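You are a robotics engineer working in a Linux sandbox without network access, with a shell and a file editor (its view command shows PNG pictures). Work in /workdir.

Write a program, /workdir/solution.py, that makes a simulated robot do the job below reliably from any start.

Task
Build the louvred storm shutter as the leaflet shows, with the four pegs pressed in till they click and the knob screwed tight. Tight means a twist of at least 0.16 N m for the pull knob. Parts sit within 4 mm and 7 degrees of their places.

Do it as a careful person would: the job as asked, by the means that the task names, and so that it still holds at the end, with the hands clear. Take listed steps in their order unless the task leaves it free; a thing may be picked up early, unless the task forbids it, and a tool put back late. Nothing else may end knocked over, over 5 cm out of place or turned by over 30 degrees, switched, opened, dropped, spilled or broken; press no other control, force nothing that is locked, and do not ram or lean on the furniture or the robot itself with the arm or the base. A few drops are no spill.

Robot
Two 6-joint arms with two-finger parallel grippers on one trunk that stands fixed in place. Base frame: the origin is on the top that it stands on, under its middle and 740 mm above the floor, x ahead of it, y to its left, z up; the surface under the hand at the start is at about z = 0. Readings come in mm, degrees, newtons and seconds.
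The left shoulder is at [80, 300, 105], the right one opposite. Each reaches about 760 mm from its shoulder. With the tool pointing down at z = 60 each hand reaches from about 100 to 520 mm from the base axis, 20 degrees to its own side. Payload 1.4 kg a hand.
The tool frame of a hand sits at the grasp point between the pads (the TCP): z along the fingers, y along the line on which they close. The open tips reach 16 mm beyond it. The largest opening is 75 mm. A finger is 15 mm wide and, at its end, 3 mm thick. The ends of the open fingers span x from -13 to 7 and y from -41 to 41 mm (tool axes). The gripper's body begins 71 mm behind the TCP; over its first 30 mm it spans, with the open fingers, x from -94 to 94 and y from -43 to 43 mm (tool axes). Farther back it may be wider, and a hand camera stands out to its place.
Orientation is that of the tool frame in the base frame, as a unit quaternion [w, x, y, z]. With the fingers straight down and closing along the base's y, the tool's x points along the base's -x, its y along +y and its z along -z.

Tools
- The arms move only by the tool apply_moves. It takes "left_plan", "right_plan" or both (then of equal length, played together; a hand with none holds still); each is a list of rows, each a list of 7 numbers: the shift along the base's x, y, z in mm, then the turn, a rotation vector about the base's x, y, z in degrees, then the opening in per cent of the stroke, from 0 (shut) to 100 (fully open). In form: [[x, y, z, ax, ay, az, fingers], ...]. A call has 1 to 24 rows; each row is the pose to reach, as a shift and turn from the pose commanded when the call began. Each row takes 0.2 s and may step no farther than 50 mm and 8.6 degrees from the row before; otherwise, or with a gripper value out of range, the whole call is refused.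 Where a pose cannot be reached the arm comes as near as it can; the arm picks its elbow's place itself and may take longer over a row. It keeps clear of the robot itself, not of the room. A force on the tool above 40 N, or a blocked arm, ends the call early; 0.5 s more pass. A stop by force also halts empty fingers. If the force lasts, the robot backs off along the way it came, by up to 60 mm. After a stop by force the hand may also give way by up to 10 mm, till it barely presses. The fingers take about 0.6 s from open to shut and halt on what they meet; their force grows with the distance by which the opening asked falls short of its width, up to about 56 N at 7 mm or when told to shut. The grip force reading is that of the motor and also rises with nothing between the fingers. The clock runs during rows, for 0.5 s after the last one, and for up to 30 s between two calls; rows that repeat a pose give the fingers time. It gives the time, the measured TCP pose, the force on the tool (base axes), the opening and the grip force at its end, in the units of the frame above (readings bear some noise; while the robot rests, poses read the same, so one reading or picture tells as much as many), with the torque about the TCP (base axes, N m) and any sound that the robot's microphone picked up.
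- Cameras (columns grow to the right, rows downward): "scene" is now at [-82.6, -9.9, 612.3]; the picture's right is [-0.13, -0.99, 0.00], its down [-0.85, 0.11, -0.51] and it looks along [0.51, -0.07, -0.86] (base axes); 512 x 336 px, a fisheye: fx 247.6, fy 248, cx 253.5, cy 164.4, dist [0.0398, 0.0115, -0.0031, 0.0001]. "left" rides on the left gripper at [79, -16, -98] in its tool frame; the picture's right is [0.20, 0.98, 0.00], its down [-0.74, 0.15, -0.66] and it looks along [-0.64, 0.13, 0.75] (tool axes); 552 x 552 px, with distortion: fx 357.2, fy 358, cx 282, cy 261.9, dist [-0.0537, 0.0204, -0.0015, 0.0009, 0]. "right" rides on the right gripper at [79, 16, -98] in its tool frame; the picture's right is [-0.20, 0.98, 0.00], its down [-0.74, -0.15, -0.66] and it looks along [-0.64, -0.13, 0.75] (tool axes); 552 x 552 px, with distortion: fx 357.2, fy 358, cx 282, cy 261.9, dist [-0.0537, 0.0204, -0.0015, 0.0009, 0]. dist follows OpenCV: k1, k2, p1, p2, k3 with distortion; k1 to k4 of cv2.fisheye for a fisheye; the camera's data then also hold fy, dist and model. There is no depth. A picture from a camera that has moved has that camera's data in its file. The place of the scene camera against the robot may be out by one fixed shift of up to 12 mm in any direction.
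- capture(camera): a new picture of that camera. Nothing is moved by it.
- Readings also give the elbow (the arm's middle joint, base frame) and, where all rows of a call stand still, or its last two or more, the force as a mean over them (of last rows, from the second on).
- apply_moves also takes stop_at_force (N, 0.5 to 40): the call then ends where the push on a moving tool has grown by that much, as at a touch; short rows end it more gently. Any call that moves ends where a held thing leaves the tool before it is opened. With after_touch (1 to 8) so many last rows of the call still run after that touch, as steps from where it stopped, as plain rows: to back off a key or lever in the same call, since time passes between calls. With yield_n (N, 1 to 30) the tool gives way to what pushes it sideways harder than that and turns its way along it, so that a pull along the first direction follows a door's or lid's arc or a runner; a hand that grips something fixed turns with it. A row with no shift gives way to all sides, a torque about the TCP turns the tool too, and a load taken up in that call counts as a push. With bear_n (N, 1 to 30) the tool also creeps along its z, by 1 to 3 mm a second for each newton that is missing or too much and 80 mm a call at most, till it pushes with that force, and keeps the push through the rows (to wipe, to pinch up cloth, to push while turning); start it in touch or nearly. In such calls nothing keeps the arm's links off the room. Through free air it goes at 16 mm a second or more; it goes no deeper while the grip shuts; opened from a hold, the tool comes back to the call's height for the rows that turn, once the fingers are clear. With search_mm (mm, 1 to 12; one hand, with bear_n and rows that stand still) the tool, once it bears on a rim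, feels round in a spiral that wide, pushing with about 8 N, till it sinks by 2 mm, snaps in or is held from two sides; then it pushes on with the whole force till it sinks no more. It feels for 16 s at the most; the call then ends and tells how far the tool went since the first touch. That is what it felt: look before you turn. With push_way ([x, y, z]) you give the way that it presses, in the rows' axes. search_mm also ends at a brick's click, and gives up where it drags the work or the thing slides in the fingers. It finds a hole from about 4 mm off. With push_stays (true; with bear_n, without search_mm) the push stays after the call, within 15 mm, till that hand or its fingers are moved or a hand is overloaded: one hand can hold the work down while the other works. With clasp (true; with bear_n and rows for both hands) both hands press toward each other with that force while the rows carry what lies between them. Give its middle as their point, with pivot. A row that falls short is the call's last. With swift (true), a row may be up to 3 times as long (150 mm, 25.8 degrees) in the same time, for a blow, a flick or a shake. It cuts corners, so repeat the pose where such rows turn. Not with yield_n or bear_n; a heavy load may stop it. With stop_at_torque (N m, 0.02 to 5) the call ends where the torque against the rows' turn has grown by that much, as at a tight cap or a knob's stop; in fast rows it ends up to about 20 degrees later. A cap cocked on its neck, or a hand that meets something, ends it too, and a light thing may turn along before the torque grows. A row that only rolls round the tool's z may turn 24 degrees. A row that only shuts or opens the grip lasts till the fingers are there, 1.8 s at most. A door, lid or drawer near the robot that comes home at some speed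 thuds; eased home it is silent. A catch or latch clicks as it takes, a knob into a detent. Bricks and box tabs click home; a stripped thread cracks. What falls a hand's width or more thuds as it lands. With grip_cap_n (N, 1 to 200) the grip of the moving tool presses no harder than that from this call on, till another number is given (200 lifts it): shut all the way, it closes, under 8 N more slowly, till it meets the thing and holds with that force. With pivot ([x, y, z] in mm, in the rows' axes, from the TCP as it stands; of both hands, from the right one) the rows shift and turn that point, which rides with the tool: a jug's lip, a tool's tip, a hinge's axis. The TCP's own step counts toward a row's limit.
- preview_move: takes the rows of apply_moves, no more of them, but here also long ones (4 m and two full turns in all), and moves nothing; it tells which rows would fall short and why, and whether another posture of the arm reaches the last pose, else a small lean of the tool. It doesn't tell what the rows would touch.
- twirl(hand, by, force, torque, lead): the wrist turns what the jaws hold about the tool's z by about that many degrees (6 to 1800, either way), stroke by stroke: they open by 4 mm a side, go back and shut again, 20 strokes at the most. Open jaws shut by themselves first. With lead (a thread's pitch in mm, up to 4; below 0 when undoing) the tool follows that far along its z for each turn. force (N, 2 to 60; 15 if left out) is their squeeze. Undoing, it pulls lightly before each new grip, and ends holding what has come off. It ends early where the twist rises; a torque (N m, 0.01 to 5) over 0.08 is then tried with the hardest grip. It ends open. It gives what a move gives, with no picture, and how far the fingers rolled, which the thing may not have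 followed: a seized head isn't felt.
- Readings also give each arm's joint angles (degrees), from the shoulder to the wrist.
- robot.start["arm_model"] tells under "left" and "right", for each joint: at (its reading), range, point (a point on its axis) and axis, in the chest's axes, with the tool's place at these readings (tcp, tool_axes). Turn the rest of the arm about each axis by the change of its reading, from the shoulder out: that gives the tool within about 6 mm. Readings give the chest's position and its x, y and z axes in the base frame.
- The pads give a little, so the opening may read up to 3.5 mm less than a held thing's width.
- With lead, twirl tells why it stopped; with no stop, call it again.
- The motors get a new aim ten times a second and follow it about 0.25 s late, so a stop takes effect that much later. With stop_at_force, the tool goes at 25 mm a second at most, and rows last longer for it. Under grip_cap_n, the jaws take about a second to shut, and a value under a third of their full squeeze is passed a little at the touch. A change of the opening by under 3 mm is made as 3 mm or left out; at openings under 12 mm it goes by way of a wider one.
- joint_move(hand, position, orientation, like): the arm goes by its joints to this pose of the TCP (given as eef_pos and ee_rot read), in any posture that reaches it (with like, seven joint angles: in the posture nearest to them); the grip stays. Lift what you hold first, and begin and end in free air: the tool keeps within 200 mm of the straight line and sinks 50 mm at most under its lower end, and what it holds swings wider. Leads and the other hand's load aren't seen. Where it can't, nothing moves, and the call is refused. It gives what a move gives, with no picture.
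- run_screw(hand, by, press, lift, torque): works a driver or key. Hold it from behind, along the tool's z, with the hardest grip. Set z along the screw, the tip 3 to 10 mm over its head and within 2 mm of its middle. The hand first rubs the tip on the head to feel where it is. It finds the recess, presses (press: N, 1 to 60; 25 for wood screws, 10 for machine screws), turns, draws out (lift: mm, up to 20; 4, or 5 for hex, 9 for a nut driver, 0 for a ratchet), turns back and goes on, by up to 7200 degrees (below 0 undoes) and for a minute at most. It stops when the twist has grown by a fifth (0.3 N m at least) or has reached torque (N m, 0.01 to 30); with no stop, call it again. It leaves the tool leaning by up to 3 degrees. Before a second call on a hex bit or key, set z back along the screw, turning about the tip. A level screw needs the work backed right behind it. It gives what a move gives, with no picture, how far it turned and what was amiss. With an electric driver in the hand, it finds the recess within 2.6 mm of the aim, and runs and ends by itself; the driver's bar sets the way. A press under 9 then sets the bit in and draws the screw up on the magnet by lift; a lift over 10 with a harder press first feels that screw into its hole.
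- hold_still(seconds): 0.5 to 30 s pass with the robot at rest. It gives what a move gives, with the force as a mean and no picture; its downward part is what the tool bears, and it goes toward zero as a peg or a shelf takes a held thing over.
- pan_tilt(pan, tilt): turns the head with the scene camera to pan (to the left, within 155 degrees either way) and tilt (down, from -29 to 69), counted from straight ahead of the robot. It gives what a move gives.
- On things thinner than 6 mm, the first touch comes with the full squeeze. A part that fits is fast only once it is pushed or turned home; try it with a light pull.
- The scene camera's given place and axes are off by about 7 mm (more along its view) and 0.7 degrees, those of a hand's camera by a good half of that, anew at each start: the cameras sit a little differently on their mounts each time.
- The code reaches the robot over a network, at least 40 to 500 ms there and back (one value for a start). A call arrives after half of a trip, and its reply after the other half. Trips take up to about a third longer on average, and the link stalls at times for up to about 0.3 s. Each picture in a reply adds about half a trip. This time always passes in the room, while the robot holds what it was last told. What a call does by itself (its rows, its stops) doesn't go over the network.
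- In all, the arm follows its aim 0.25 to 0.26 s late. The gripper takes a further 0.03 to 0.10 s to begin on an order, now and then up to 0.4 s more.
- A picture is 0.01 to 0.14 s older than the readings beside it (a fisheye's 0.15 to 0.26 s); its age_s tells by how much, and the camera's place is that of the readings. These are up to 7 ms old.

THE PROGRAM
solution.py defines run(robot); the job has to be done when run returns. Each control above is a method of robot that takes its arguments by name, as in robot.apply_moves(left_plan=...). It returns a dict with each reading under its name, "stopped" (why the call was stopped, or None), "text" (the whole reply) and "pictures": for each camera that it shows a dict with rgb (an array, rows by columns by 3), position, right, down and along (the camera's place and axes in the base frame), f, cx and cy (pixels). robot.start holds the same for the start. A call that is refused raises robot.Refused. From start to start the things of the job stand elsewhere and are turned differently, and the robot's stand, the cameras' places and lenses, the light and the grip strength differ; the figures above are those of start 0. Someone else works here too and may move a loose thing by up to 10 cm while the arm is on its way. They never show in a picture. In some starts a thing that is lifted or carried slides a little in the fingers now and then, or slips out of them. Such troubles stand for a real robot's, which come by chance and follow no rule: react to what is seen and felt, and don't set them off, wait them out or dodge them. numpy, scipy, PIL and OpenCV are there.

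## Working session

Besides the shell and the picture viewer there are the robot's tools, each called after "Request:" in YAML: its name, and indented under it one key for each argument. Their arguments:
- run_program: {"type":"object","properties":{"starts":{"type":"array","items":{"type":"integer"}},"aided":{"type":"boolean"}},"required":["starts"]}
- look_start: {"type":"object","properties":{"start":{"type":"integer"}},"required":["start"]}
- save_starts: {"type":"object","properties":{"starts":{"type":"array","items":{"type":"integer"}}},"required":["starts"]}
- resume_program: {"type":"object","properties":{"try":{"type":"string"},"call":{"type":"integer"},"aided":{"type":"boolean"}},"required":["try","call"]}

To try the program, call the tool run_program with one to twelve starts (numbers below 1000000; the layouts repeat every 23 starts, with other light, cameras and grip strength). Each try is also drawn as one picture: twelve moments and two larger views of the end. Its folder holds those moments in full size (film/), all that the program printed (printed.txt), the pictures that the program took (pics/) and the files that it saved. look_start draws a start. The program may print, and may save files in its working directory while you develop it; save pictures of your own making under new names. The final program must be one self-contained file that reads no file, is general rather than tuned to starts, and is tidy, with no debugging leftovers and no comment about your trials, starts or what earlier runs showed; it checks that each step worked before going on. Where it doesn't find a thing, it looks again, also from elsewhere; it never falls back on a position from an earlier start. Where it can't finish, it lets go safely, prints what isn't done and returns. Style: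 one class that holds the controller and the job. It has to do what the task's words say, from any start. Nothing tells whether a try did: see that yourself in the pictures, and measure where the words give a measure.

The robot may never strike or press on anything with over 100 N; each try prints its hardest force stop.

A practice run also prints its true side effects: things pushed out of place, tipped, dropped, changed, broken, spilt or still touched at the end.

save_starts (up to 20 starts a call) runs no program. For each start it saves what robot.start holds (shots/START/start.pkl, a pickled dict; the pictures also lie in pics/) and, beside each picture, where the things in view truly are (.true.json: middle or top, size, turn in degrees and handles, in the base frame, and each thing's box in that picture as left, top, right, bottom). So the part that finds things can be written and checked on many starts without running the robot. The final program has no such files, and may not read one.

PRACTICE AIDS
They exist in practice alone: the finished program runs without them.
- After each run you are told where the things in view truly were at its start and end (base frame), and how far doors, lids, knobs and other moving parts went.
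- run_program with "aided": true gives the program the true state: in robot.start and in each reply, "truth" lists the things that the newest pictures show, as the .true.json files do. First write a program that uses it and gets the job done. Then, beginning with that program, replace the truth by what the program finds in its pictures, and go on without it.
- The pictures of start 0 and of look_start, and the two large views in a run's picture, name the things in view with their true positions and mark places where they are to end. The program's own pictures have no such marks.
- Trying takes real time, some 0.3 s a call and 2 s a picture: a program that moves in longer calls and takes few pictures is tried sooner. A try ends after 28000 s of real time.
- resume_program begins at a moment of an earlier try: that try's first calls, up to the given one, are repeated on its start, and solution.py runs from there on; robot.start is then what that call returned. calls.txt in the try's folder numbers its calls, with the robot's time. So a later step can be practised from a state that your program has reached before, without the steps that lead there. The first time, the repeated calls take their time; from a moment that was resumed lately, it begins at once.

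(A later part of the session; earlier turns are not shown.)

```bash
cd /workdir/dev; cat p3_things.py p4_arm.py
```

```text
# ---------------------------------------------------------------- the parts and the gripper

RAIL_TOP, COMB_TOP, COMB_FLOOR, STUD_TOP = 49.4, 41.6, 6.3, 59.0
SLOT_PITCH, SLOT_LEAN = 34.0, 40.0
PEG_STARTED, KNOB_GRIP, TIGHT = 11.8, 12.0, 0.28
PEG_HOLES = [np.array([89.25 * a, 136.2 * b, COMB_TOP]) for a in (1, -1) for b in (1, -1)]
PECKS = np.array([[0, 0], [2.3, 0], [-2.3, 0], [0, 2], [0, -2], [4.6, 0], [-4.6, 0],
                  [2.7, 2.7], [-2.7, 2.7], [-2.7, -2.7], [2.7, -2.7]])
CAMERA_MOUNT = pose_of([78.6, 16.3, -97.9], [-0.203, 0.9792, 0], [-0.6432, -0.1333, 0.754])


def frame_solids():
    """The frame, its origin on the bench under its middle, its left end towards y."""
    def wall(slot, outline):
        return [(y - SLOT_PITCH * slot, z) for y, z in outline]

    upper = [(121.3, COMB_FLOOR - 0.01), (95.8, 36.7), (94.1, COMB_TOP)]
    lower = [(111.9, COMB_FLOOR - 0.01), (84.3, 39.2), (78.6, COMB_TOP)]
    teeth = [upper + [(149, 6), (149, COMB_TOP)], wall(6, lower) + [(-149, 6), (-149, COMB_TOP)]]
    teeth += [wall(slot, lower) + wall(slot + 1, upper) for slot in range(6)]
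    solids = []
    for s in (1, -1):
        comb = [s * 78.3, s * 101]
        solids += [box([s * 100.4, s * 115], [-170, 170], [0, RAIL_TOP]),
                   box([-115, 115], [s * 148.5, s * 170], [0, RAIL_TOP]), box(comb, [-149, 149], [0, COMB_FLOOR])]
        solids += [prism(tooth, comb) for tooth in teeth]
    return solids


def gripper_solids(hand, width):
    """Fingers, carriage and body in the tool's frame; the left gripper mirrors the right one."""
    waist = [[-28.4, 0.8, -11.8], [6.7, 0.75, -11.8], [6.7, 7.5, -11.8], [-22.4, 4.8, -11.8]]
    tip = waist + [[6.7, 0, 15], [-4.2, 0, 15], [6.7, 2.8, 15], [-4.2, 2.8, 15], [-17, 0.05, 1]]
    solids = [box([-20, 6.7], np.array([-23.1, 35.4]) - width / 2, [-64, -70]), box([-94, 0], [-44, 37], [-70.8, -100])]
    for s, thick, top in ((1, 26.1, -62.2), (-1, 23.1, -65)):
        root = waist + [[6.7, 22.9, -48.6], [6.7, thick, -56.6], [6.7, thick, top], [6.7, 4.1, top],
                        [-62.3, 3.15, -48.8], [-72.3, 4.65, top], [-30, thick - 2, top]]
        solids += [(np.array(piece) + Y * width / 2) * [1, s, 1] for piece in (tip, root)]
    return [solid * [1, -SIDE[hand], 1] for solid in solids]


def nominal_mount(hand):
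    return CAMERA_MOUNT if hand == "right" else np.diag([1, -1, 1, 1.0]) @ CAMERA_MOUNT @ np.diag([-1, 1, 1, 1.0])


TIP_CORNERS = np.array([[6.7, 0, 15], [-4.2, 0, 15], [-17, 0, 1]])
PAD = np.array([0, 0, 9.0])


class Grasp:
    """A way to hold a part: the tool's pose in the part's frame, the width held, and what speaks against it."""

    def __init__(self, pose, width, cost=0.0, final=True):
        self.pose, self.width, self.cost, self.final = pose, width, cost, final
        self.opening = width + 18


def pinches(spot, down, along, depth, width, pitches, best=0, cost=0.0, final=False):
    """Grasps that reach depth beyond spot, the camera towards along and raised by each pitch.

    Only a final grasp serves to put the part in its seat; the others serve to turn it or pass it on.
    """
    grasps = []
    for pitch in pitches:
        c, s = math.cos(math.radians(pitch)), math.sin(math.radians(pitch))
        T = pose_of(spot, along * c - down * s, down * c + along * s) @ shift(-PAD)
        T = shift(down * (depth - ((apply(T, TIP_CORNERS) - spot) @ down).max())) @ T
        grasps.append(Grasp(T, width, cost + (pitch - best) ** 2 / 500, final))
    return grasps


class Kind(Shape):
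    """A kind of thing to be found: how many there are, and the poses in which one can lie on the bench.

    A part also has the turns that leave it looking the same, and its grasps.
    """

    def __init__(self, name, count, colour, solids, rests=(np.eye(4),), turns=(np.eye(4),), grasps=(), **options):
        super().__init__(colour, solids, **options)
        self.name, self.count, self.turns, self.grasps = name, count, np.array(turns), grasps
        self.rests = [shift(-Z * apply(T, self.corners)[:, 2].min()) @ T for T in rests]
        self.round = len(turns) > 4


FLIPS, ROLLS = [np.eye(4), turn(X * 180), turn(Y * 180), turn(Z * 180)], fan(Z, range(0, 360, 15))
FRAME = Kind("frame", 1, "teal", frame_solids(), step=4.0, holes=[(hole, 4.4, 1) for hole in PEG_HOLES])
SLAT = Kind("slat", 7, "white", [box([-98.5, 98.5], [-2.8, 2.8], [-20.6, 20.6])], [turn(X * 90)], FLIPS,
            pinches(np.array([43.5, 0, 20.5]), -Z, X, 16, 6, range(-50, 31, 10), -5, final=True)
            + pinches(np.array([18, 0, 20.5]), -Z, X, 16, 6, range(-20, 21, 10), cost=2.5, final=True)
            + pinches(np.array([-20, 0, 20.5]), -Z, X, 16, 6, range(-20, 21, 20), cost=2.5)
            + pinches(np.array([43.5, 3, 0]), -Y, X, 5, 41, range(-45, 31, 15)), enough=15)
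STRIP = Kind("cover strip", 2, "yellow", [box([-147, 147], [-10, 10], [-6.1, 6.1])], fan(X, (0, 90)), FLIPS,
             pinches(np.array([85, 0, 6]), -Z, X, 5.5, 20, range(-30, 31, 10), final=True)
             + pinches(np.array([45, 0, 6]), -Z, X, 10, 20, range(-45, 31, 15))
             + pinches(np.array([45, 10, 0]), -Y, X, 14, 12, range(-45, 31, 15))
             + pinches(np.array([132, 0, 6]), -Z, X, 10, 20, (-48, -35, -20, 0, 20), -20, cost=2)
             + pinches(np.array([132, 10, 0]), -Y, X, 14, 12, (-48, -35, -20, 0, 20), -20, cost=2)
             + [Grasp(turn(X * slant) @ grasp.pose, 21, 4, False) for slant in (-16, 16) for x in (45, 132)
                for grasp in pinches(np.array([x, 0, 6]), -Z, X, 7.5, 20, (-35, -15))],
             holes=[(np.array([x, 0, 6.1 * up]), 4.5, up) for x in (-136.2, 136.2) for up in (1, -1)])
PEG = Kind("peg", 4, "brown", [lathe([(8, -7.6), (8, 5), (5.5, 8)]), lathe([(2.6, -33), (4, -29.3), (4, -7)])],
           fan(Y, (-90, 180)), ROLLS,
           pinches(np.array([8, 0, -1]), -X, -Z, 15, 16, (30, 35), 35, final=True)
           + pinches(np.array([8, 0, -1]), -X, Z, 15, 16, (-40, -44, -48), -40, final=True)
           + pinches(np.array([8, 0, -1]), -X, -Z, 15, 16, (-48, *range(-40, 21, 10)))
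           + pinches(np.array([8, 0, -1]), -X, Z, 15, 16, range(-30, 31, 10))
           + pinches(np.array([8, 0, -12.5]), -X, Y, 15, 41, (-48, *range(-40, 31, 10)), cost=1.5)
           + pinches(np.array([8, 0, -12.5]), -X, -Y, 15, 41, (-48, *range(-40, 31, 10)), cost=1.5)
           + pinches(np.array([8, 0, -27]), -X, -Z, 15, 8, (-49,), cost=3)
           + [grasp for s in (1, -1) for grasp in pinches(np.array([8, 5 * s, -12.5]), -X, s * Y, 12, 41, (-50.5,), cost=5)]
           + [Grasp(turn(X * slew) @ grasp.pose, 18, grasp.cost + 2.5, False) for slew in (-25, 25) for s in (1, -1)
              for grasp in pinches(np.array([8, 0, -1]), -X, s * Z, 15, 16, range(-30, 31, 10))],
           step=1.5, enough=12)
PEG_PRESSES = pinches(np.array([0, 0, 8]), -Z, X, 11, 16, range(-40, 11, 10))
KNOB = Kind("knob", 1, "yellow", [lathe([(14, -0.2), (14, 10), (8.6, 14)]), lathe([(9, -14), (9, 0.5)])],
            fan(Y, (0, -70, 180)), ROLLS,
            pinches(np.array([0, 0, 5]), -Z, X, 7, 28, (0,), final=True)
            + pinches(np.array([0, 0, 5]), -Z, X, 10, 28, (-51, -48, *range(-45, 46, 10)), cost=0.3)
            + pinches(np.array([0, 0, 5]), Z, X, 7.5, 28, range(-45, 41, 15), cost=0.3),
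            step=1.5, enough=15)
PARTS = SLAT, STRIP, PEG, KNOB
# For a part let go in its seat, in its own axes: how well its place is known, and how far off it may be (mm, degrees).
SEATED = {SLAT: (([0.7, 0.7, 2], [1, 1.5, 0.5]), [25, 4, 3.5, 12, 2.5, 3]),
          STRIP: (([2, 2, 0.5], [0.5, 0.2, 0.5]), [3, 4, 2.5, 4, 4, 4]),
          PEG: (([2, 2, 3], 3), [6, 6, 16, 10, 10, 10]),
          KNOB: (([1, 1, 2], 2), [3, 3, 9, 8, 8, 8])}
RACK_SLOTS = [shift([0, 31 * n, 28.5]) for n in range(-3, 4)]
RACK = Kind("rack of slats", 1, "white", [apply(slot, SLAT.corners) for slot in RACK_SLOTS], step=4.0)
RACK.rests = [np.eye(4)]
BLOCK = Kind("peg block", 1, "pale", [box([-95, 95], [-25, 25], [0, 22])])
REST = Kind("rest", 1, "pale", [box([x - 8, x + 8], [-50, 50], [0, 14]) for x in (-90, 90)]
            + [box([-90, 90], [-8, 8], [0, 10])])
LEAFLET = Shape("white", [box([-215, 215], [-5, 120], [0, 312])], 1000.0)
HOLDER = Shape("pale", [box([-70, 70], [-111, 111], [0, 22])])
BATTENS = Shape("pale", [box([s * 115, s * 131], [-95, 95], [0, 20]) for s in (1, -1)]
                + [box([-65, 65], [s * 170, s * 186], [0, 20]) for s in (1, -1)], 100.0)
STUD = Shape("dark", [box([-4, 4], [155, 163], [RAIL_TOP, STUD_TOP])])
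WALL = Shape("wood", [box([-900, 900], [-100, 0], [0, 900])], 1000.0)
TRUNK = Shape("dark", [box([-120, 25], [-44, 44], [0, 700])]
              + [box([5, 115], [y - 55, y + 55], [0, 88]) for y in (-300, 300)], 100.0)
GUARDED = Shape("dark", [box([-135, 55], [-73, 73], [0, 700])]
                + [box([60 - x, 60 + x], [side - y, side + y], [-60, z]) for side in (-300, 300)
                   for x, y, z in ((80, 129, 60), (57, 57, 117))], 1000.0)

CELL = 2.0
MAP = np.stack(np.meshgrid(np.arange(-80, 780, CELL), np.arange(-1100, 1100, CELL), 0, indexing="ij"), -1)[:, :, 0]


# ---------------------------------------------------------------- what is known of an arm and of the room

FINGER_BALLS = np.array(
    [[x, r, z, r] for x, z, r in (
        (5.3, 13.6, 1.4), (1.2, 13.6, 1.4), (-3.4, 13.6, 1.4), (4.6, 7, 2.1), (-2, 7, 2.1), (-9, 7, 1.8), (4, 0, 2.7),
        (-6, 0, 2.5), (-15, 0, 2), (3.3, -9, 3.5), (-10, -9, 3.1), (-22.5, -9, 2.8), (1.2, -20, 5.5), (-14, -20, 4.5),
        (-31, -21, 4), (-1.5, -32, 8), (-22, -32, 6), (-44, -35, 5.5), (-4.5, -46, 11), (-28, -46, 9), (-57, -45, 7),
        (-6, -58, 13), (-35, -58, 11), (-71, -54, 9))] + [[-89, y, -57, 5] for y in (7, 18)])
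BODY_BALLS = np.array([[x, y, -87, 17] for x in (-16, -47, -78) for y in (-28, 0, 28)]
                      + [[-44, 0, z, 38] for z in (-118, -145, -172)]
                      + [[15, 4, -117, 11], [48, 10, -112, 11], [86, 17, -107, 19]], float)
TOOL_BALLS = 2 * len(FINGER_BALLS) + len(BODY_BALLS)
LINK_BALLS = [(4, 3, 0.5, 36), (4, 3, 1, 38), (3, 2, 0.2, 34), (3, 2, 0.4, 34), (3, 2, 0.6, 36), (3, 2, 0.8, 42),
              (3, 2, 1, 50), (2, 1, 0.25, 42), (2, 1, 0.5, 40), (2, 1, 0.75, 40), (2, 1, 1, 48)]


def gravity_torques(hand, q):
    """The torque (N m) that the arm's weight puts on each joint."""
    T, points, axes = arm_chain(hand, q)
    centres = np.vstack([(points[1:4] + points[2:5]) / 2, points[4], apply(T, [0, 0, -110])])
    weights = np.triu(np.ones((6, 5)), -1) * [1.2, 1.0, 0.45, 0.4, 0.9] * -9.81e-3
    moments = weights @ centres - weights.sum(1)[:, None] * points
    return (cross(moments, Z) * axes).sum(1)


def tool_balls(hand, width, T):
    """Balls (x, y, z, radius) that fill the gripper at the pose T."""
    finger = FINGER_BALLS + [0, width / 2, 0, 0]
    balls = np.vstack([finger, finger * [1, -1, 1, 1], BODY_BALLS * [1, -SIDE[hand], 1, 1]])
    balls[:, :3] = apply(T, balls[:, :3])
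    return balls


def steepest(T):
    """The steepest way up for a tool at T in the plane of its pads."""
    return unit(Z - T[:3, 1] * T[2, 1])


def between(balls, others):
    """The least gap between two sets of balls."""
    return float((cdist(balls[:, :3], others[:, :3]) - balls[:, 3:] - others[:, 3]).min())


class Thing:
    """Something on the bench: its shape, where it is taken to be, and whether a hand's camera saw it there."""

    def __init__(self, shape, pose):
        self.shape, self.pose, self.score = shape, pose, 0.0
        self.sure = self.shaky = False

    def lowest(self):
        return apply(self.pose, self.shape.corners)[:, 2].min()

    def bounds(self):
        return apply(self.pose, self.shape.boxes.reshape(-1, 3))

    def doubt(self, mm):
        """The covariance of its pose if its points may be off by about so much, but not off the bench."""
        squares = self.shape.corners ** 2
        levers = np.sqrt((squares.sum(1)[:, None] - squares).max(0))
        doubt = spread(self.pose, mm, np.minimum(np.degrees(0.6 * mm / levers), 12 if self.shape.round else 3))
        if self.lowest() < 1.5 and self.shape.round:
            doubt[2, 2] = 0.1
        return doubt

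    def ground(self):
        """Lifts each end that seems sunk into the bench."""
        heights = apply(self.pose, self.shape.corners)[:, 2]
        ahead, behind = (min(heights[self.shape.corners[:, 0] * s > 0].min(), 0) for s in (1, -1))
        tilt = cross(self.pose[:3, 0], Z) * math.degrees((behind - ahead) / (2 * self.shape.radius))
        self.pose = nudged(self.pose, np.append(np.zeros(3), tilt))
        self.pose[2, 3] -= min(self.lowest(), 0)


class Arm:
    """An arm's readings, command and load, with running estimates of its friction and of its errors.

    The errors are the state of a Kalman filter, six numbers each: joint offsets, a share of them that
    changes with posture, the joints' give under gravity, the step of the base and the step of the tool.
    """
    SPREADS = np.array([[1.5] * 6, [0.12] * 6, [0.01, 0.08, 0.08, 0.25, 0.3, 0.1], [10, 10, 5, 1, 1, 1],
                        [1, 1, 1, 0.3, 0.3, 0.3]])
    FRICTION = np.array([0.46, 0.45, 1.0, 1.45, 1.25, 1.0])
    SAG = np.array([0, -0.17, -0.17, 0, 0, 0])
    STIFFNESS = np.array([80.0, 80.0, 80.0, 10.0, 10.0, 10.0])
    BACKLASH = np.array([0.18, 0.06, 0.04, 0.06, 0.08, 0.06])

    def __init__(self, hand):
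        self.hand, self.mount = hand, nominal_mount(hand)
        self.errors, self.doubt = np.zeros((5, 6)), np.diag(self.SPREADS.ravel() ** 2)
        self.errors[2, 3:5] = 0.55
        self.base = self.tool = np.eye(4)
        self.q = self.aim = self.load = self.hold = self.grasp = None
        self.way, self.extra_lag = np.zeros(6), np.zeros((2, 6))
        self.width = self.opening = 75.0
        self.aim_known, self.barred, self.views, self.trail = False, [], [], []

    def read(self, q, width):
        moved = np.abs(q - (q if self.q is None else self.q)).sum()
        if moved > 0.3:
            keep = np.ones((5, 6))
            keep[1] = 0.8 * math.exp(-moved / 60)
            self.errors *= keep
            self.doubt *= np.outer(keep, keep)
            self.doubt += np.diag(((1 - keep ** 2) * self.SPREADS ** 2).ravel())
        self.q, self.width = q, width
        self.carry()

    def carry(self):
        if self.load:
            self.load.pose = self.pose() @ self.hold

    def bend(self, q):
        offset, drift, give = self.errors[:3]
        return offset + drift + give * gravity_torques(self.hand, q + offset) - self.BACKLASH * self.way

    def pose(self):
        return self.base @ forward(self.hand, self.q + self.bend(self.q)) @ self.tool

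    def joints(self, T, rough=False):
        """The readings at which the tool truly has this pose; rough ones can be had for an array of poses."""
        q = joints_for(self.hand, inverse(self.base) @ T @ inverse(self.tool))
        return q - (self.errors[0] if rough or np.isnan(q).any() else self.bend(q - self.errors[0]))

    def slopes(self, point):
        """The step, about this point, that the tool makes for one unit of each error."""
        T = self.pose()
        J = jacobian(self.hand, self.q + self.errors[0])
        return carried(point - T[:3, 3]) @ np.hstack([
            J, J, J * gravity_torques(self.hand, self.q), carried(T[:3, 3] - arm_base(self.hand)),
            np.kron(np.eye(2), T[:3, :3])])

    def correct(self, change):
        self.errors += change.reshape(5, 6)
        self.base = nudged(shift(arm_base(self.hand)), self.errors[3]) @ shift(-arm_base(self.hand))
        self.tool = nudged(np.eye(4), self.errors[4])
        self.carry()

    def lag(self, q, way):
        """By how much each joint's command has to lead it when it turns that way."""
        friction = self.FRICTION + [0, 0.115 * abs(gravity_torques(self.hand, q)[1]), 0, 0, 0, 0]
        return self.SAG + way * (friction + np.where(way > 0, *self.extra_lag))

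    def learn_lag(self, goal, moving):
        short = np.clip((goal - self.q) * self.way, -0.4, 0.4) * moving
        self.extra_lag += 0.55 * short * np.array([self.way > 0, self.way < 0])
        self.extra_lag = np.clip(self.extra_lag, -0.6 * self.FRICTION, 0.9 * self.FRICTION)

    def balls(self, q, width, load=None):
        """Balls (x, y, z, radius) that fill the gripper, the arm and, last, the load (shape, pose in hand)."""
        T, points, _ = arm_chain(self.hand, q + self.errors[0] + self.errors[1])
        balls = [tool_balls(self.hand, width, T @ self.tool),
                 [[*(points[a] + (points[b] - points[a]) * f), r] for a, b, f, r in LINK_BALLS]]
        if load:
            outline = apply(T @ self.tool @ load[1], load[0].points[::1 + len(load[0].points) // 30])
            balls.append(np.column_stack([outline, np.zeros(len(outline))]))
        balls = np.vstack(balls)
        balls[:, :3] = apply(self.base, balls[:, :3])
        return balls

    def cargo(self):
        return self.load and (self.load.shape, self.hold)


class Room:
    """The obstacles that one arm has to mind: boxes round things, the bench, and balls of the other arm."""

    def __init__(self, arm, things, balls=None, margin=0.0):
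        boxes = [(inverse(thing.pose), low, high) for thing in things for low, high in thing.shape.boxes]
        self.axes = np.vstack([T[:3, :3] for T, _, _ in boxes]).T
        self.middles = np.concatenate([(low + high) / 2 - T[:3, 3] for T, low, high in boxes])
        self.halves = np.concatenate([(high - low) / 2 for _, low, high in boxes])
        self.arm, self.other, self.margin = arm, balls, margin

    def distances(self, points):
        """From each point to the nearest box; below zero within one."""
        beyond = (np.abs(points @ self.axes - self.middles) - self.halves).reshape(len(points), -1, 3)
        return (np.sqrt((np.maximum(beyond, 0) ** 2).sum(2)) + np.minimum(beyond.max(2), 0)).min(1)

    def clearance(self, q, width, load=None):
        """The least gap round the arm at these joint angles; the fingertips may brush the bench."""
        balls = self.arm.balls(q, width, load)
        arm_end = TOOL_BALLS + len(LINK_BALLS)
        own, moving = balls[arm_end - 3:arm_end], np.delete(balls, range(TOOL_BALLS, arm_end), 0)
        free = np.delete(balls, [arm_end - 2, arm_end - 1], 0)
        heights, fingers = free[:, 2] - free[:, 3], 2 * len(FINGER_BALLS)
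        gap = min((self.distances(free[:, :3]) - free[:, 3]).min(), 4 * (heights[:fingers].min() + 2),
                  heights[fingers:].min(), between(moving, own))
        return gap if self.other is None else min(gap, between(balls, self.other) - self.margin)
```

```bash
cd /workdir/dev; cat p5_motion.py
```

```text
# ---------------------------------------------------------------- the controller and the job

class Setback(Exception):
    """A step did not work out; the job takes stock and has another go."""


class Place:
    """Where a part is taken or let go, with its equivalent poses there."""

    def __init__(self, kind, pose):
        if kind.round and abs(pose[2, 2]) < 0.9:
            lying = min(kind.rests, key=lambda rest: abs(rest[2, 2]))
            pose = pose_of(pose[:3, 3], Z, unit(pose[:3, 2] * [1, 1, 0]) * lying[2, 0] + lying[2, 2] * Z)
        elif kind.round:
            pose = pose_of(pose[:3, 3], X, pose[2, 2] * Z)
        self.kind, self.pose, self.poses = kind, pose, pose @ kind.turns

    def away(self, T):
        """The shift by which a tool at T lifts the part away: out of a slot or hole, or else backwards too."""
        if self.kind is SLAT:
            return 60 * steepest(T)
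        return 40 * Z if self.pose[2, 3] > COMB_TOP else 30 * (Z - T[:3, 2])


class Seat(Place):
    """Where a part belongs (home), over the seats beneath it; it is let go so many millimetres short of that."""

    def __init__(self, name, kind, home, up, short, lift, beneath=()):
        super().__init__(kind, shift(up * short) @ home)
        self.name, self.home, self.up, self.lift, self.beneath = name, home, up, lift, beneath
        self.part, self.done = None, False

    def away(self, T):
        return self.up * self.lift

    def misfit(self, part):
        """The step from home to where the part is, in the axes of the part."""
        pose = max(inverse(self.home) @ part.pose @ self.kind.turns, key=np.trace)
        return gap(np.eye(4), pose) * [1, 1, 1, 1, 1, not self.kind.round]

    def holds(self, part):
        return (np.abs(self.misfit(part)) < SEATED[self.kind][1]).all()


class ShutterBuilder:
    """Finds the parts, moves the arms and builds the shutter."""

    def __init__(self, robot):
        self.robot, self.random = robot, np.random.default_rng(0)
        self.arms = [Arm(hand) for hand in HANDS]
        self.things, self.seats, self.guard = [Thing(TRUNK, np.eye(4))], [], Room(None, [Thing(GUARDED, np.eye(4))])
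        self.frame, self.bench = None, np.ones(MAP.shape[:2], bool)
        self.balances, self.grippers, self.slots, self.lost = {}, {}, [], set()
        self.outlooks, self.mirages = itertools.cycle([(0, 0), (-20, -55), (15, 0), (0, -55), (-20, 0)]), []
        self.scene_error, self.clicked, self.attempt, self.fussy = 0.0, False, 1, True
        self.take_readings(robot.start)

    # ------------------------------------------------------------ moving

    def take_readings(self, reply):
        for arm in self.arms:
            arm.read(np.delete(reply[arm.hand + "_joint angles"], 2), reply[arm.hand + "_width"])
        self.clicked |= "snap" in reply["text"] or "click" in reply["text"]
        return reply

    def other(self, arm):
        return self.arms[arm is self.arms[0]]

    def reset_aim(self, arm):
        """Makes the arm's command known exactly, by sending it to where it is."""
        arm.aim = forward(arm.hand, arm.q + arm.lag(arm.q, np.zeros(6)))
        x, y, z, w = Rotation.from_matrix(arm.aim[:3, :3]).as_quat().tolist()
        try:
            self.take_readings(self.robot.joint_move(hand=arm.hand, position=arm.aim[:3, 3].tolist(),
                                                     orientation=[w, x, y, z], like=np.insert(arm.q, 2, 0).tolist()))
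            arm.aim_known = True
        except self.robot.Refused:
            pass

    def play(self, arm, aims, **options):
        """Commands these joint angles, one set a row, and gives the last reply."""
        poses = [forward(arm.hand, q) for q in aims]
        while poses:
            steps = [gap(arm.aim, T) for T in poses[:24]]
            steps = list(itertools.takewhile(lambda step: length(step[3:]) < 110, steps))
            rows = [[*step.tolist(), arm.opening / 0.75] for step in steps]
            try:
                reply = self.take_readings(self.robot.apply_moves(**{arm.hand + "_plan": rows}, **options))
            except self.robot.Refused as refusal:
                self.reset_aim(arm)
                raise Setback(f"a move of the {arm.hand} arm was refused: {refusal}") from None
            arm.aim, poses = poses[len(rows) - 1], poses[len(rows):]
            if reply["stopped"] or "out of reach" in reply["text"]:
                for each in self.arms if reply["stopped"] else [arm]:
                    each.aim, each.aim_known = forward(each.hand, each.q), False
                arm.barred.append(arm.q)
                raise Setback(f"the {arm.hand} arm was stopped: {reply['stopped'] or 'out of reach'}")
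        return reply

    def sweep(self, arm, aims, pace=1.0, **options):
        """Eases the command along these joint angles; at pace 1 the rows are as long as they may be."""
        aims = [joints_for(arm.hand, arm.aim), *aims]
        fine = np.vstack([aims[0]] + [np.linspace(a, b, int(np.abs(b - a).max() / 2) + 2)[1:]
                                      for a, b in zip(aims, aims[1:])])
        poses = [forward(arm.hand, q) for q in fine]
        sizes = [max(length(step[:3]) / 44, length(step[3:]) / 7) for step in map(gap, poses, poses[1:])]
        progress = np.cumsum([0, *np.maximum(sizes, np.abs(np.diff(fine, axis=0)).max(1) / 9) + 1e-6])
        t = np.linspace(0, 1, math.ceil(1.5 * progress[-1] / pace) + 1)[1:]
        at = progress[-1] * np.append(t * t * (3 - 2 * t), 1)
        return self.play(arm, np.column_stack([np.interp(at, progress, column) for column in fine.T]), **options)

    def follow(self, arm, path, pace=1.0, free=True):
        """Takes the joints through the path, each commanded ahead by its friction; a slow move takes that up first."""
        aims, last = [], arm.q
        lead = joints_for(arm.hand, arm.aim) - arm.q
        for q in path:
            moving = np.abs(q - last) > 0.07
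            arm.way = np.where(moving, np.sign(q - last), arm.way)
            lead = np.where(moving, arm.lag(q, arm.way), lead)
            if pace < 0.35 and not aims:
                aims.append(last + lead)
            last = np.where(moving, q, last)
            aims.append(last + lead)
        reply = self.sweep(arm, aims, pace)
        if free and arm.aim_known:
            arm.learn_lag(path[-1], moving)
        return reply

    def glide(self, arm, goal, pace=0.3, free=True):
        """Takes the tool along a straight line."""
        start = arm.pose()
        step = gap(start, goal)
        count = math.ceil(max(length(step[:3]) / 4, length(step[3:]) / 1.5, 1))
        path = [arm.joints(nudged(start, step * (n + 1) / count)) for n in range(count)]
        if min(map(joint_room, path)) < min(1.0, joint_room(arm.q) - 1):
            raise Setback(f"the {arm.hand} arm cannot reach")
        return self.follow(arm, path, pace, free)

    def rise(self, arm, step):
        """Shifts the tool by the step, or by as much of it as the joints allow."""
        goals = [shift(step * share) @ arm.pose() for share in (1.0, 0.8, 0.6, 0.4)]
        self.glide(arm, next((T for T in goals if joint_room(arm.joints(T)) > 1), goals[-1]), 0.4, free=False)

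    def settle(self, arm, goal, tolerance=0.8):
        """Brings the tool to within so many millimetres of the goal, or as near as the joints' friction lets it."""
        for count in range(10):
            step = gap(arm.pose(), goal)
            if max(length(step[:3]), 3 * length(step[3:])) < tolerance + 0.04 * count ** 2:
                return
            self.glide(arm, goal, 0.5)

    def grip(self, arm, opening, **options):
        """Sets the fingers' opening (mm), with the joints' commands slack so that the arm stays put."""
        arm.opening = opening
        self.play(arm, [arm.q + arm.lag(arm.q, np.zeros(6))] * 4, **options)

    # ------------------------------------------------------------ finding ways

    def room(self, arm, without=(), margin=None):
        """What the arm has to mind; the other arm counts only if a margin round it is given."""
        other, without = self.other(arm), [*without, *(each.load for each in self.arms)]
        balls = None if margin is None else other.balls(other.q, other.width, other.cargo())
        return Room(arm, [thing for thing in self.things if thing not in without], balls, margin)

    def balks(self, arm, path, opening):
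        """For each leg of a path: whether the robot would hold the arm back there, to keep clear of itself."""
        rows, count = [[0.0] * 7], 24 // len(path)
        for a, b in zip([arm.q, *path], path):
            for q in np.linspace(a, b, count + 1)[1:]:
                step = gap(arm.aim, forward(arm.hand, q + arm.lag(q, np.sign(b - a))))
                rotvec = min(step[3:], step[3:] - 360 * unit(step[3:]), key=lambda v: length(v - rows[-1][3:6]))
                rows.append([*step[:3].tolist(), *rotvec.tolist(), opening / 0.75])
        try:
            text = self.robot.preview_move(**{arm.hand + "_plan": rows[1:]})["text"]
        except self.robot.Refused:
            text = ""
        short = re.search(r"short: row ([\d, ]+).*would meet", text)
        return np.isin(range(len(path)), [(int(row) - 1) // count for row in short[1].split(",")] if short else [])

    def route(self, arm, goal, room, berth=30):
        """Joint angles that lead to the goal, so many millimetres clear of everything on the way; or None."""
        width, load, ends = arm.opening if not arm.load else arm.width, arm.cargo(), (arm.q, goal)
        tight = [(forward(arm.hand, q)[:3, 3], room.clearance(q, width, load)) for q in ends]
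        weights = np.array([1.0, 1.0, 0.8, 0.45, 0.4, 0.3])

        def clear(a, b):
            for q in np.linspace(a, b, int(np.abs((b - a) * weights).sum() / 2.5) + 2)[1:]:
                place = forward(arm.hand, q)[:3, 3]
                if joint_room(q) < min(4, joint_room(a), joint_room(b)) - 0.5:
                    return False
                eased = [(length(place - end), end[2], clearance) for end, clearance in tight]
                if place[2] < min(110, *(z + 0.3 * far - 6 for far, z, _ in eased)):
                    return False
                if room.clearance(q, width, load) < min(berth, *(gap + 0.15 * far - 4 for far, _, gap in eased)):
                    return False
            return True

        nodes = [*ends] + [q - np.array(lift) for q in ends
                           for lift in ([0, 7, 0, 0, 0, 0], [0, 18, 0, -8, 0, 0], [0, 35, -8, -20, 0, 0])]
        nodes += [np.array([q[0], *fold, 90, roll]) for q in ends for fold in FOLDS for roll in (arm.q[5], goal[5])]
        nodes += arm.trail[-6:]
        for _ in range(900 // berth):
            nodes.append(arm.q + (goal - arm.q) * self.random.uniform(size=6)
                         + self.random.normal([0, -20, 0, 0, 0, 0], [15, 15, 20, 20, 20, 20]))
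        nodes = np.array(nodes[:2] + [q for q in nodes[2:] if joint_room(q) > 4])
        costs = cdist(nodes * weights, nodes * weights) + 3
        for _ in range(6):
            path = cheapest_path(costs, lambda a, b: costs[a, b] if clear(nodes[a], nodes[b]) else math.inf, 300)
            if path is None:
                break
            barred = np.flatnonzero(self.balks(arm, nodes[path[1:]], width))
            if not len(barred):
                return nodes[path[1:]]
            costs[path[barred[0]], path[barred[0] + 1]] = math.inf
        return None

    def travel(self, arm, goal, together=False):
        """Takes the arm to these joint angles; the other arm makes way unless the two work together."""
        if joint_room(goal) < 1:
            raise Setback(f"the {arm.hand} arm cannot reach")
        if not together:
            self.make_way(arm, np.linspace(arm.q, goal, 5))
        for margin, berth in ((12, 30), (12, 15)) if together else ((45, 30), (20, 30), (20, 15)):
            path = self.route(arm, goal, self.room(arm, margin=margin), berth)
            if path is not None:
                break
            if not together:
                self.make_way(arm, np.linspace(arm.q, goal, 5), math.inf)
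        else:
            raise Setback(f"the {arm.hand} arm finds no free way")
        arm.trail += [arm.q, *path[:-1]]
        self.follow(arm, path)
        if not arm.aim_known or np.abs(arm.q - goal).max() > 2:
            self.reset_aim(arm)
            self.follow(arm, [goal], 0.5)

    def make_way(self, arm, postures, near=130.0):
        """Folds the other arm out of the way if it is near this one in any of these postures."""
        other, mine = self.other(arm), np.vstack([arm.balls(q, arm.width, arm.cargo()) for q in postures])

        def crowding(q):
            balls = other.balls(q, other.width, other.cargo())
            return np.exp(-(cdist(balls[:, :3], mine[:, :3]) - balls[:, 3:] - mine[:, 3]).min(1) / 30).sum()

        if between(mine, other.balls(other.q, other.width, other.cargo())) < near:
            goals = [np.array([azimuth, *FOLDS[0], 90, 0.0]) for azimuth in (0, -35, -70, 35)]
            for goal in sorted(goals, key=lambda q: crowding(q) + abs(q[0]) / 1000):
                path = self.route(other, goal, self.room(other, margin=30)) if crowding(goal) < 0.8 * crowding(other.q) else None
                if path is not None:
                    self.follow(other, path)
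                    return

    def ease(self, arm, tools):
        """For an array of tool poses: how awkward they are by the joints' limits and the bench alone; inf if barred."""
        q = arm.joints(tools, rough=True)
        body = tool_balls(arm.hand, 30, np.eye(4))
        body = body[body[:, 2] < -50]
        height = (tools[..., 2, :3] @ body[:, :3].T + tools[..., 2, 3:] - body[:, 3]).min(-1)
        slack = np.where((height > 0) & (tools[..., 2, 2] < 0), joint_room(q), 0)
        return np.where(slack > 4, 15 / np.maximum(slack, 1) + (q[..., 5] / 150) ** 2, np.inf)

    def effort(self, arm, room, T, aways, width):
        """How awkward it is to work at the tool pose T and to leave by these shifts; inf where it cannot be done."""
        tools = np.array([shift(away) @ T for away in (np.zeros(3), *aways)])
        awkward = self.ease(arm, tools).max()
        if awkward == math.inf:
            return math.inf
        postures = arm.joints(tools, rough=True)
        clearance = min(room.clearance(q, width) for q in postures)
        balls = np.vstack([tool_balls(arm.hand, width, forward(arm.hand, q)) for q in postures])
        guarded = (self.guard.distances(balls[:, :3]) - balls[:, 3]).min()
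        if clearance < -2:
            return math.inf
        if guarded < 20 or postures[:, 2].max() > 130:
            above = np.array([postures[-1, 0], -20, 90, 70, 90, postures[-1, 5]])
            inward = shift(12 * unit((arm_base(arm.hand) - T[:3, 3]) * [1, 1, 0])) @ tools[1::-1]
            balks = self.balks(arm, [above, postures[-1], *postures, *arm.joints(inward, rough=True)], width)
            if balks[2:-2].any():
                return math.inf
            awkward += 4 * balks[-2:].any()
        awkward += 2 / (1 + clearance) if clearance > 0 else 2 - 3 * clearance
        return awkward + max(12 - guarded, 0) / 4 + sum(6 * math.exp(-length(postures[0] - q) / 20) for q in arm.barred)
```

```bash
cd /workdir/dev; cat p7_job.py
```

```text
    # ------------------------------------------------------------ planning how a part gets to its seat

    def tools_at(self, place, grasp):
        """The tool poses for a grasp at a place; a round part is only ever held with level jaws."""
        tools = place.poses @ grasp.pose
        return tools[np.abs(tools[:, 2, 1]) < 0.13] if place.kind.round else tools

    def best_tool(self, arm, room, place, grasp):
        """The easiest tool pose for a grasp at a place: (effort, pose)."""
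        tools, best = self.tools_at(place, grasp), (math.inf, None)
        awkward = self.ease(arm, tools)
        for n in np.argsort(awkward):
            if awkward[n] >= best[0]:
                break
            T = tools[n]
            if isinstance(place, Seat):
                effort = self.effort(arm, room, T, [place.away(T)], grasp.width + 6)
            else:
                effort = self.effort(arm, room, T, [place.away(T), -55 * T[:3, 2]], grasp.opening)
            best = min(best, (effort, T), key=lambda option: option[0])
        return best

    def tool_for(self, arm, part, place, grasp):
        T = self.best_tool(arm, self.room(arm, [part]), place, grasp)[1]
        if T is None:
            raise Setback(f"the {arm.hand} hand has no room at the {part.shape.name}")
        return T

    def free_places(self, part, count, drop=1):
        """Places picked at random where the part can be let go just over the bench, well apart from everything."""
        kind, places = part.shape, []
        room = Room(None, [thing for thing in self.things if thing is not part])
        outline = kind.points[::1 + len(kind.points) // 40]
        for _ in range(15 * count):
            row, column = self.random.integers([100, 0], [330, MAP.shape[1]])
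            rest = kind.rests[0] if kind.round else kind.rests[self.random.integers(len(kind.rests))]
            pose = shift(MAP[row, column] + drop * Z) @ turn(Z * self.random.uniform(0, 360)) @ rest
            reach = min(length(pose[:3, 3] - arm_base(hand)) for hand in HANDS)
            if (250 < reach < 480 and length(pose[:3, 3]) > 200 and apply(pose, outline)[:, 0].max() < 620
                    and self.bench[row, np.clip(column + np.array([-90, 90]), 0, MAP.shape[1] - 1)].all()
                    and room.distances(apply(pose, outline)).min() > 35):
                places.append(Place(kind, pose))
                if len(places) == count:
                    break
        return places

    def meeting(self, kind, giver, given, taker, taken):
        """How one hand can offer its part to the other: (effort, the giver's tool pose, the taker's grasp)."""
        random, options = np.random.default_rng(1), []
        offers = random_turns(3000, random)
        offers[:, :3, 3] = random.uniform([200, -130, 140], [400, 130, 220], (3000, 3))
        slack = np.minimum(*(joint_room(giver.joints(offers @ shift(-back * Z), rough=True)) for back in (0, 50)))
        offers, slack = offers[slack > 10], slack[slack > 10]
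        fingers = tool_balls(giver.hand, given.opening, given.pose)
        for pose in kind.turns @ taken.pose:
            if between(fingers, tool_balls(taker.hand, taken.opening + 6, pose)) > 22:
                tools = offers @ inverse(given.pose) @ pose
                both = np.minimum.reduce([slack] + [joint_room(taker.joints(tools @ shift(-back * Z), rough=True))
                                                    for back in (0, 60)])
                options += [(20 / both[n], offers[n], tools[n], pose) for n in np.flatnonzero(both > 10)]
        rooms = [self.room(arm, self.loose(kind)) for arm in (giver, taker)]
        for effort, offer, tool, pose in sorted(options, key=lambda option: option[0])[:40]:
            giving, taking = giver.joints(offer, rough=True), taker.joints(tool, rough=True)
            if (rooms[0].clearance(giving, given.width, (kind, inverse(given.pose))) > 35
                    and rooms[1].clearance(taking, taken.opening) > 35
                    and between(giver.balls(giving, given.opening), taker.balls(taking, taken.opening + 6)) > 20):
                return effort, offer, Grasp(pose, taken.width, taken.cost, taken.final)
        return math.inf, None, None

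    def plan(self, part, seat, relays, drop):
        """The cheapest chain of holds (arm, grasp) and places from where the part is to its seat: (cost, chain)."""
        kind = part.shape
        holder = next((arm for arm in self.arms if arm.load is part), None)
        places = [Place(kind, part.pose), seat, *self.free_places(part, relays, drop)]
        holds = [(holder, Grasp(inverse(holder.hold), holder.grasp.width, 0, holder.grasp.final))] if holder else []
        holds += itertools.product(self.arms, kind.grasps)
        nodes, rooms = places + holds, {arm: self.room(arm, [part]) for arm in self.arms}
        poses, spots = np.array([place.poses for place in places]), np.array([place.pose[:3, 3] for place in places])
        detours = (cdist(spots, spots[:2]).sum(1) - length(spots[1] - spots[0])) / 500
        costs = np.full((len(nodes), len(nodes)), np.inf)
        for n, (arm, grasp) in enumerate(holds, len(places)):
            tools = poses @ grasp.pose
            usable = (tools[..., 2, 2] < 0) & ((np.abs(tools[..., 2, 1]) < 0.13) | (not kind.round))
            awkward = np.full(usable.shape, np.inf)
            awkward[usable] = self.ease(arm, tools[usable])
            costs[:len(places), n] = awkward.min(1) + grasp.cost
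            costs[n, :len(places)] = awkward.min(1) + detours + 3
            costs[n, 1] = awkward[1].min() if grasp.final else np.inf
            for m, (taker, taken) in enumerate(holds, len(places)):
                if taker is not arm and not kind.round:
                    costs[n, m] = 5 + taken.cost + 6 * (kind is STRIP and taken.final)
        if holder:
            costs[0], costs[:, len(places)] = np.inf, np.inf
            costs[0, len(places)] = 0.01

        def checked_cost(a, b):
            if min(a, b) >= len(places):
                return costs[a, b] + self.meeting(kind, *nodes[a], *nodes[b])[0]
            if a == 0 and holder:
                return costs[a, b]
            place, (arm, grasp) = nodes[min(a, b)], nodes[max(a, b)]
            effort = self.best_tool(arm, rooms[arm], place, grasp)[0]
            return effort + (grasp.cost if a < b else 0 if place is seat else detours[b] + 3)

        path = cheapest_path(costs, checked_cost, 500)
        if path is None:
            return math.inf, []
        return sum(costs[edge] for edge in zip(path, path[1:])), [nodes[n] for n in path]

    def best_plan(self, parts, seat):
        """The part that gets to the seat most easily, and its chain; places on the bench are tried if need be."""
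        options = []
        for relays, drop in ((0, 1), (120, 1), (400, 1), (400, 8)):
            options += [(*self.plan(part, seat, relays, drop), part) for part in parts]
            cost, chain, part = min(options, key=lambda option: option[0])
            if cost < (math.inf if relays else 12 if seat.kind is SLAT else 7):
                return part, chain
        for part in parts:
            part.sure = False
        if seat.kind.round and parts[0] in self.loose(seat.kind):
            self.nudge(parts[self.random.integers(len(parts))])
        if len(self.all_of(seat.kind)) < seat.kind.count:
            self.lost.add(seat.kind)
        raise Setback(f"no hand can bring a {seat.kind.name} to its seat")

    # ------------------------------------------------------------ taking, passing on and putting down

    def close_on(self, arm, part, grasp):
        """Shuts the fingers on the part, which comes to lie square between the pads."""
        self.grip(arm, 0)
        if not grasp.width - 4.5 < arm.width < grasp.width + 3:
            print('  closed to', arm.width)
            self.grip(arm, grasp.opening)
            part.sure = False
            raise Setback(f"the {arm.hand} hand missed the {part.shape.name}")
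        hold = inverse(arm.pose()) @ part.pose
        hold = max(hold @ part.shape.turns, key=lambda T: np.trace(T[:3, :3] @ grasp.pose[:3, :3]))
        across = hold[:3, :3] @ grasp.pose[:3, 1].round()
        if arm.width < np.ptp(part.shape.corners @ grasp.pose[:3, 1].round()) + 0.8:
            hold = shift(PAD) @ turn(np.degrees(cross(across, Y))) @ shift(-PAD) @ hold
        hold[1, 3] = inverse(grasp.pose)[1, 3]
        arm.load, arm.hold, arm.grasp = part, hold, grasp
        arm.carry()

    def let_go(self, arm, opening):
        arm.load = None
        self.grip(arm, opening)

    def reach_for(self, arm, part, T, together=False):
        """Brings the open fingers round the part; their pose T follows it as it is seen from ever nearer."""
        self.travel(arm, arm.joints(T @ shift(-60 * Z)), together)
        for mm, standoff, pace in ((3, 25, 0.6), (1, 0, 0.3)):
            before, picture = part.pose, self.photograph(arm)
            seen = self.measure(arm, picture, part, part.doubt(mm), 0.7 if together else 0.55)
            if seen and standoff and self.fussy and part.shape is STRIP and seen.ends < 0.35 and seen.amiss > 12:
                seen = None
            if not (seen or together or part.shape.round and not standoff):
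                if not self.spot_again(arm, picture, part):
                    arm.barred.append(arm.joints(T))
                raise Setback(f"the {part.shape.name} is not where it was")
            step = gap(before, part.pose) * ([1, 1, 1, 0, 0, 1] if part.shape.round else 1)
            T = nudged(before, step) @ inverse(before) @ T
            self.glide(arm, T @ shift(-standoff * Z), pace)
        if length(gap(arm.pose(), T)[:3]) < 12:
            self.settle(arm, T, 1.0)
        if length(gap(arm.pose(), T)[:3]) > 5:
            arm.barred.append(arm.q)
            part.sure = False
            raise Setback(f"something is in the way of the {arm.hand} hand")

    def pick(self, arm, part, grasp):
        place = Place(part.shape, part.pose)
        part.pose, arm.opening = place.pose, grasp.opening
        self.reach_for(arm, part, self.tool_for(arm, part, place, grasp))
        self.close_on(arm, part, grasp)
        self.rise(arm, place.away(arm.pose()))
        self.see_load(arm, self.photograph(arm))

    def put_down(self, arm, place):
        part, grasp = arm.load, Grasp(inverse(arm.hold), arm.grasp.width)
        T = self.tool_for(arm, part, place, grasp)
        goal = T @ arm.hold
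        self.travel(arm, arm.joints(shift(0.7 * place.away(T)) @ T))
        self.see_load(arm, self.photograph(arm))
        T = goal @ inverse(arm.hold)
        T[2, 3] -= min(apply(T, TIP_CORNERS)[:, 2].min(), 0) + 1
        self.glide(arm, T, 0.25, free=False)
        self.let_go(arm, grasp.opening)
        part.pose, part.sure = shift(-Z * part.lowest()) @ part.pose, False
        self.glide(arm, arm.pose() @ shift(-55 * Z), 0.5)
        self.measure(arm, self.photograph(arm), part, part.doubt(3), 0.7)
        part.ground()

    def set_aside(self, arm):
        """Lets go of the load just over a free spot of the bench, as near to lying as the hand can hold it."""
        part, room, poses = arm.load, self.room(arm), random_turns(6000, self.random)
        poses[:, :3, 3] = self.random.choice([place.pose[:3, 3] for place in self.free_places(part, 60)], len(poses))
        poses[:, 2, 3] = 4 - (poses[:, 2, :3] @ part.shape.corners.T).min(1)
        tools = poses @ inverse(arm.hold)
        for T in tools[np.argsort(poses[:, 2, 3] + self.ease(arm, tools))[:200]]:
            if (self.effort(arm, room, T, [60 * Z], arm.grasp.opening) < 5
                    and room.clearance(arm.joints(T), arm.width, arm.cargo()) > 2):
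                self.travel(arm, arm.joints(shift(60 * Z) @ T))
                self.glide(arm, T, free=False)
                self.let_go(arm, arm.grasp.opening)
                self.lose(part)
                self.rise(arm, 60 * Z)
                return

    def nudge(self, part):
        """Pushes a small part that no hand can take a little way, with shut fingertips, to where there is more room."""
        spot, options = part.pose[:3, 3] * [1, 1, 0], []
        tips = combined(fan(Z, range(0, 360, 30)), fan(Y, (0, -15, -30, -45)), DOWN, fan(Z, range(0, 360, 45)), shift(-15 * Z))
        tips[:, 2, 3] = 2 - (tips[:, 2, :3] @ TIP_CORNERS.T).min(1)
        for arm, way in itertools.product(self.arms, fan(Z, range(0, 360, 30))[:, :3, 0]):
            behind = 12 + np.argmax(Room(None, [part]).distances(spot + 6 * Z - np.outer(range(12, 70), way)) > 11)
            space = self.room(arm, [part]).distances(spot + 10 * Z + np.outer([30, 60, 90], way)).min()
            tools = shift(spot - behind * way) @ tips
            gain = way @ unit(np.clip(spot, [330, -450, 0], [331, 450, 0]) - spot + 0.1)
            costs = self.ease(arm, tools) - 2 * np.abs(tools[:, :3, 1] @ way) + 150 / max(space, 1) - 4 * gain
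            options += [(costs[n], arm, tools[n], (behind + 45) * way) for n in np.argsort(costs)[:60]
                        if costs[n] < 20 and gain > -0.2]
        for _, arm, T, push in sorted(options, key=lambda option: option[0]):
            if (self.effort(arm, self.room(arm), T, [50 * Z], 0) < 15
                    and self.effort(arm, self.room(arm, [part]), shift(push) @ T, [50 * Z, -push / 2], 0) < 15):
                arm.opening = 30
                self.travel(arm, arm.joints(shift(50 * Z) @ T))
                self.measure(arm, self.photograph(arm), part, part.doubt(3))
                arm.opening, T = 0, shift(part.pose[:3, 3] * [1, 1, 0] - spot) @ T
                for goal in (shift(25 * Z) @ T, T, shift(push) @ T, shift(push + 50 * Z) @ T):
                    self.glide(arm, goal, 0.15, free=False)
                part.pose = shift(45 * unit(push)) @ part.pose
                self.lose(part)
                return

    def hand_over(self, giver, taken):
        taker, part = self.other(giver), giver.load
        given = Grasp(inverse(giver.hold), giver.grasp.width)
        _, offer, taken = self.meeting(part.shape, giver, given, taker, taken)
        if offer is None:
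            raise Setback("the hands cannot meet")
        self.travel(giver, giver.joints(offer))
        self.grip(giver, 0)
        self.see_load(giver, self.photograph(giver))
        taker.opening = taken.opening + 6
        self.reach_for(taker, part, part.pose @ taken.pose, together=True)
        self.close_on(taker, part, taken)
        self.let_go(giver, given.opening + 2)
        self.glide(giver, giver.pose() @ shift(-50 * Z), 0.6)
        self.see_load(taker, self.photograph(taker))

    def candidates(self, kind):
        """Loose parts of a kind that a hand's camera has seen closely; it looks for one if there is none."""
        for look in range(kind.count + 7):
            if kind is SLAT and not self.slots:
                racks = self.all_of(RACK)
                self.look_at(racks[0].pose[:3, 3] + 40 * Z, 280, racks[0]) if racks else self.survey()
                continue
            parts = [part for part in self.loose(kind) if self.on_frame(part.pose[:3, 3])] or self.loose(kind)
            parts = sorted(parts, key=lambda part: (part.lowest() > 3, part.pose[1, 3]))[:1 if kind is SLAT else None]
            unsure = [part for part in parts if not part.sure or part.shaky and self.fussy and look < 4]
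            if not parts or kind in self.lost:
                self.lost.discard(kind)
                self.seek(kind)
            elif unsure:
                unsure[0].sure = unsure[0].shaky = False
                self.look_at(unsure[0].pose[:3, 3], 200 if kind.round else 290, unsure[0])
                if unsure[0] in self.things and not unsure[0].sure:
                    self.forget(unsure[0])
            else:
                return parts
        raise Setback(f"no {kind.name} is to be made out")

    def fetch(self, seat):
        """Gets a part for the seat into a hand that can put it there: (arm, the part's pose on letting go)."""
        for _ in range(8):
            holder = next((arm for arm in self.arms if arm.load), None)
            part, chain = self.best_plan([holder.load] if holder else self.candidates(seat.kind), seat)
            if not holder:
                self.pick(chain[1][0], part, chain[1][1])
            elif chain[2] is seat:
                return holder, self.tool_for(holder, part, seat, chain[1][1]) @ holder.hold
            elif isinstance(chain[2], Place):
                self.put_down(holder, chain[2])
            else:
                self.hand_over(holder, chain[2][1])
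        raise Setback(f"the {seat.kind.name} does not come to hand as it should")
```

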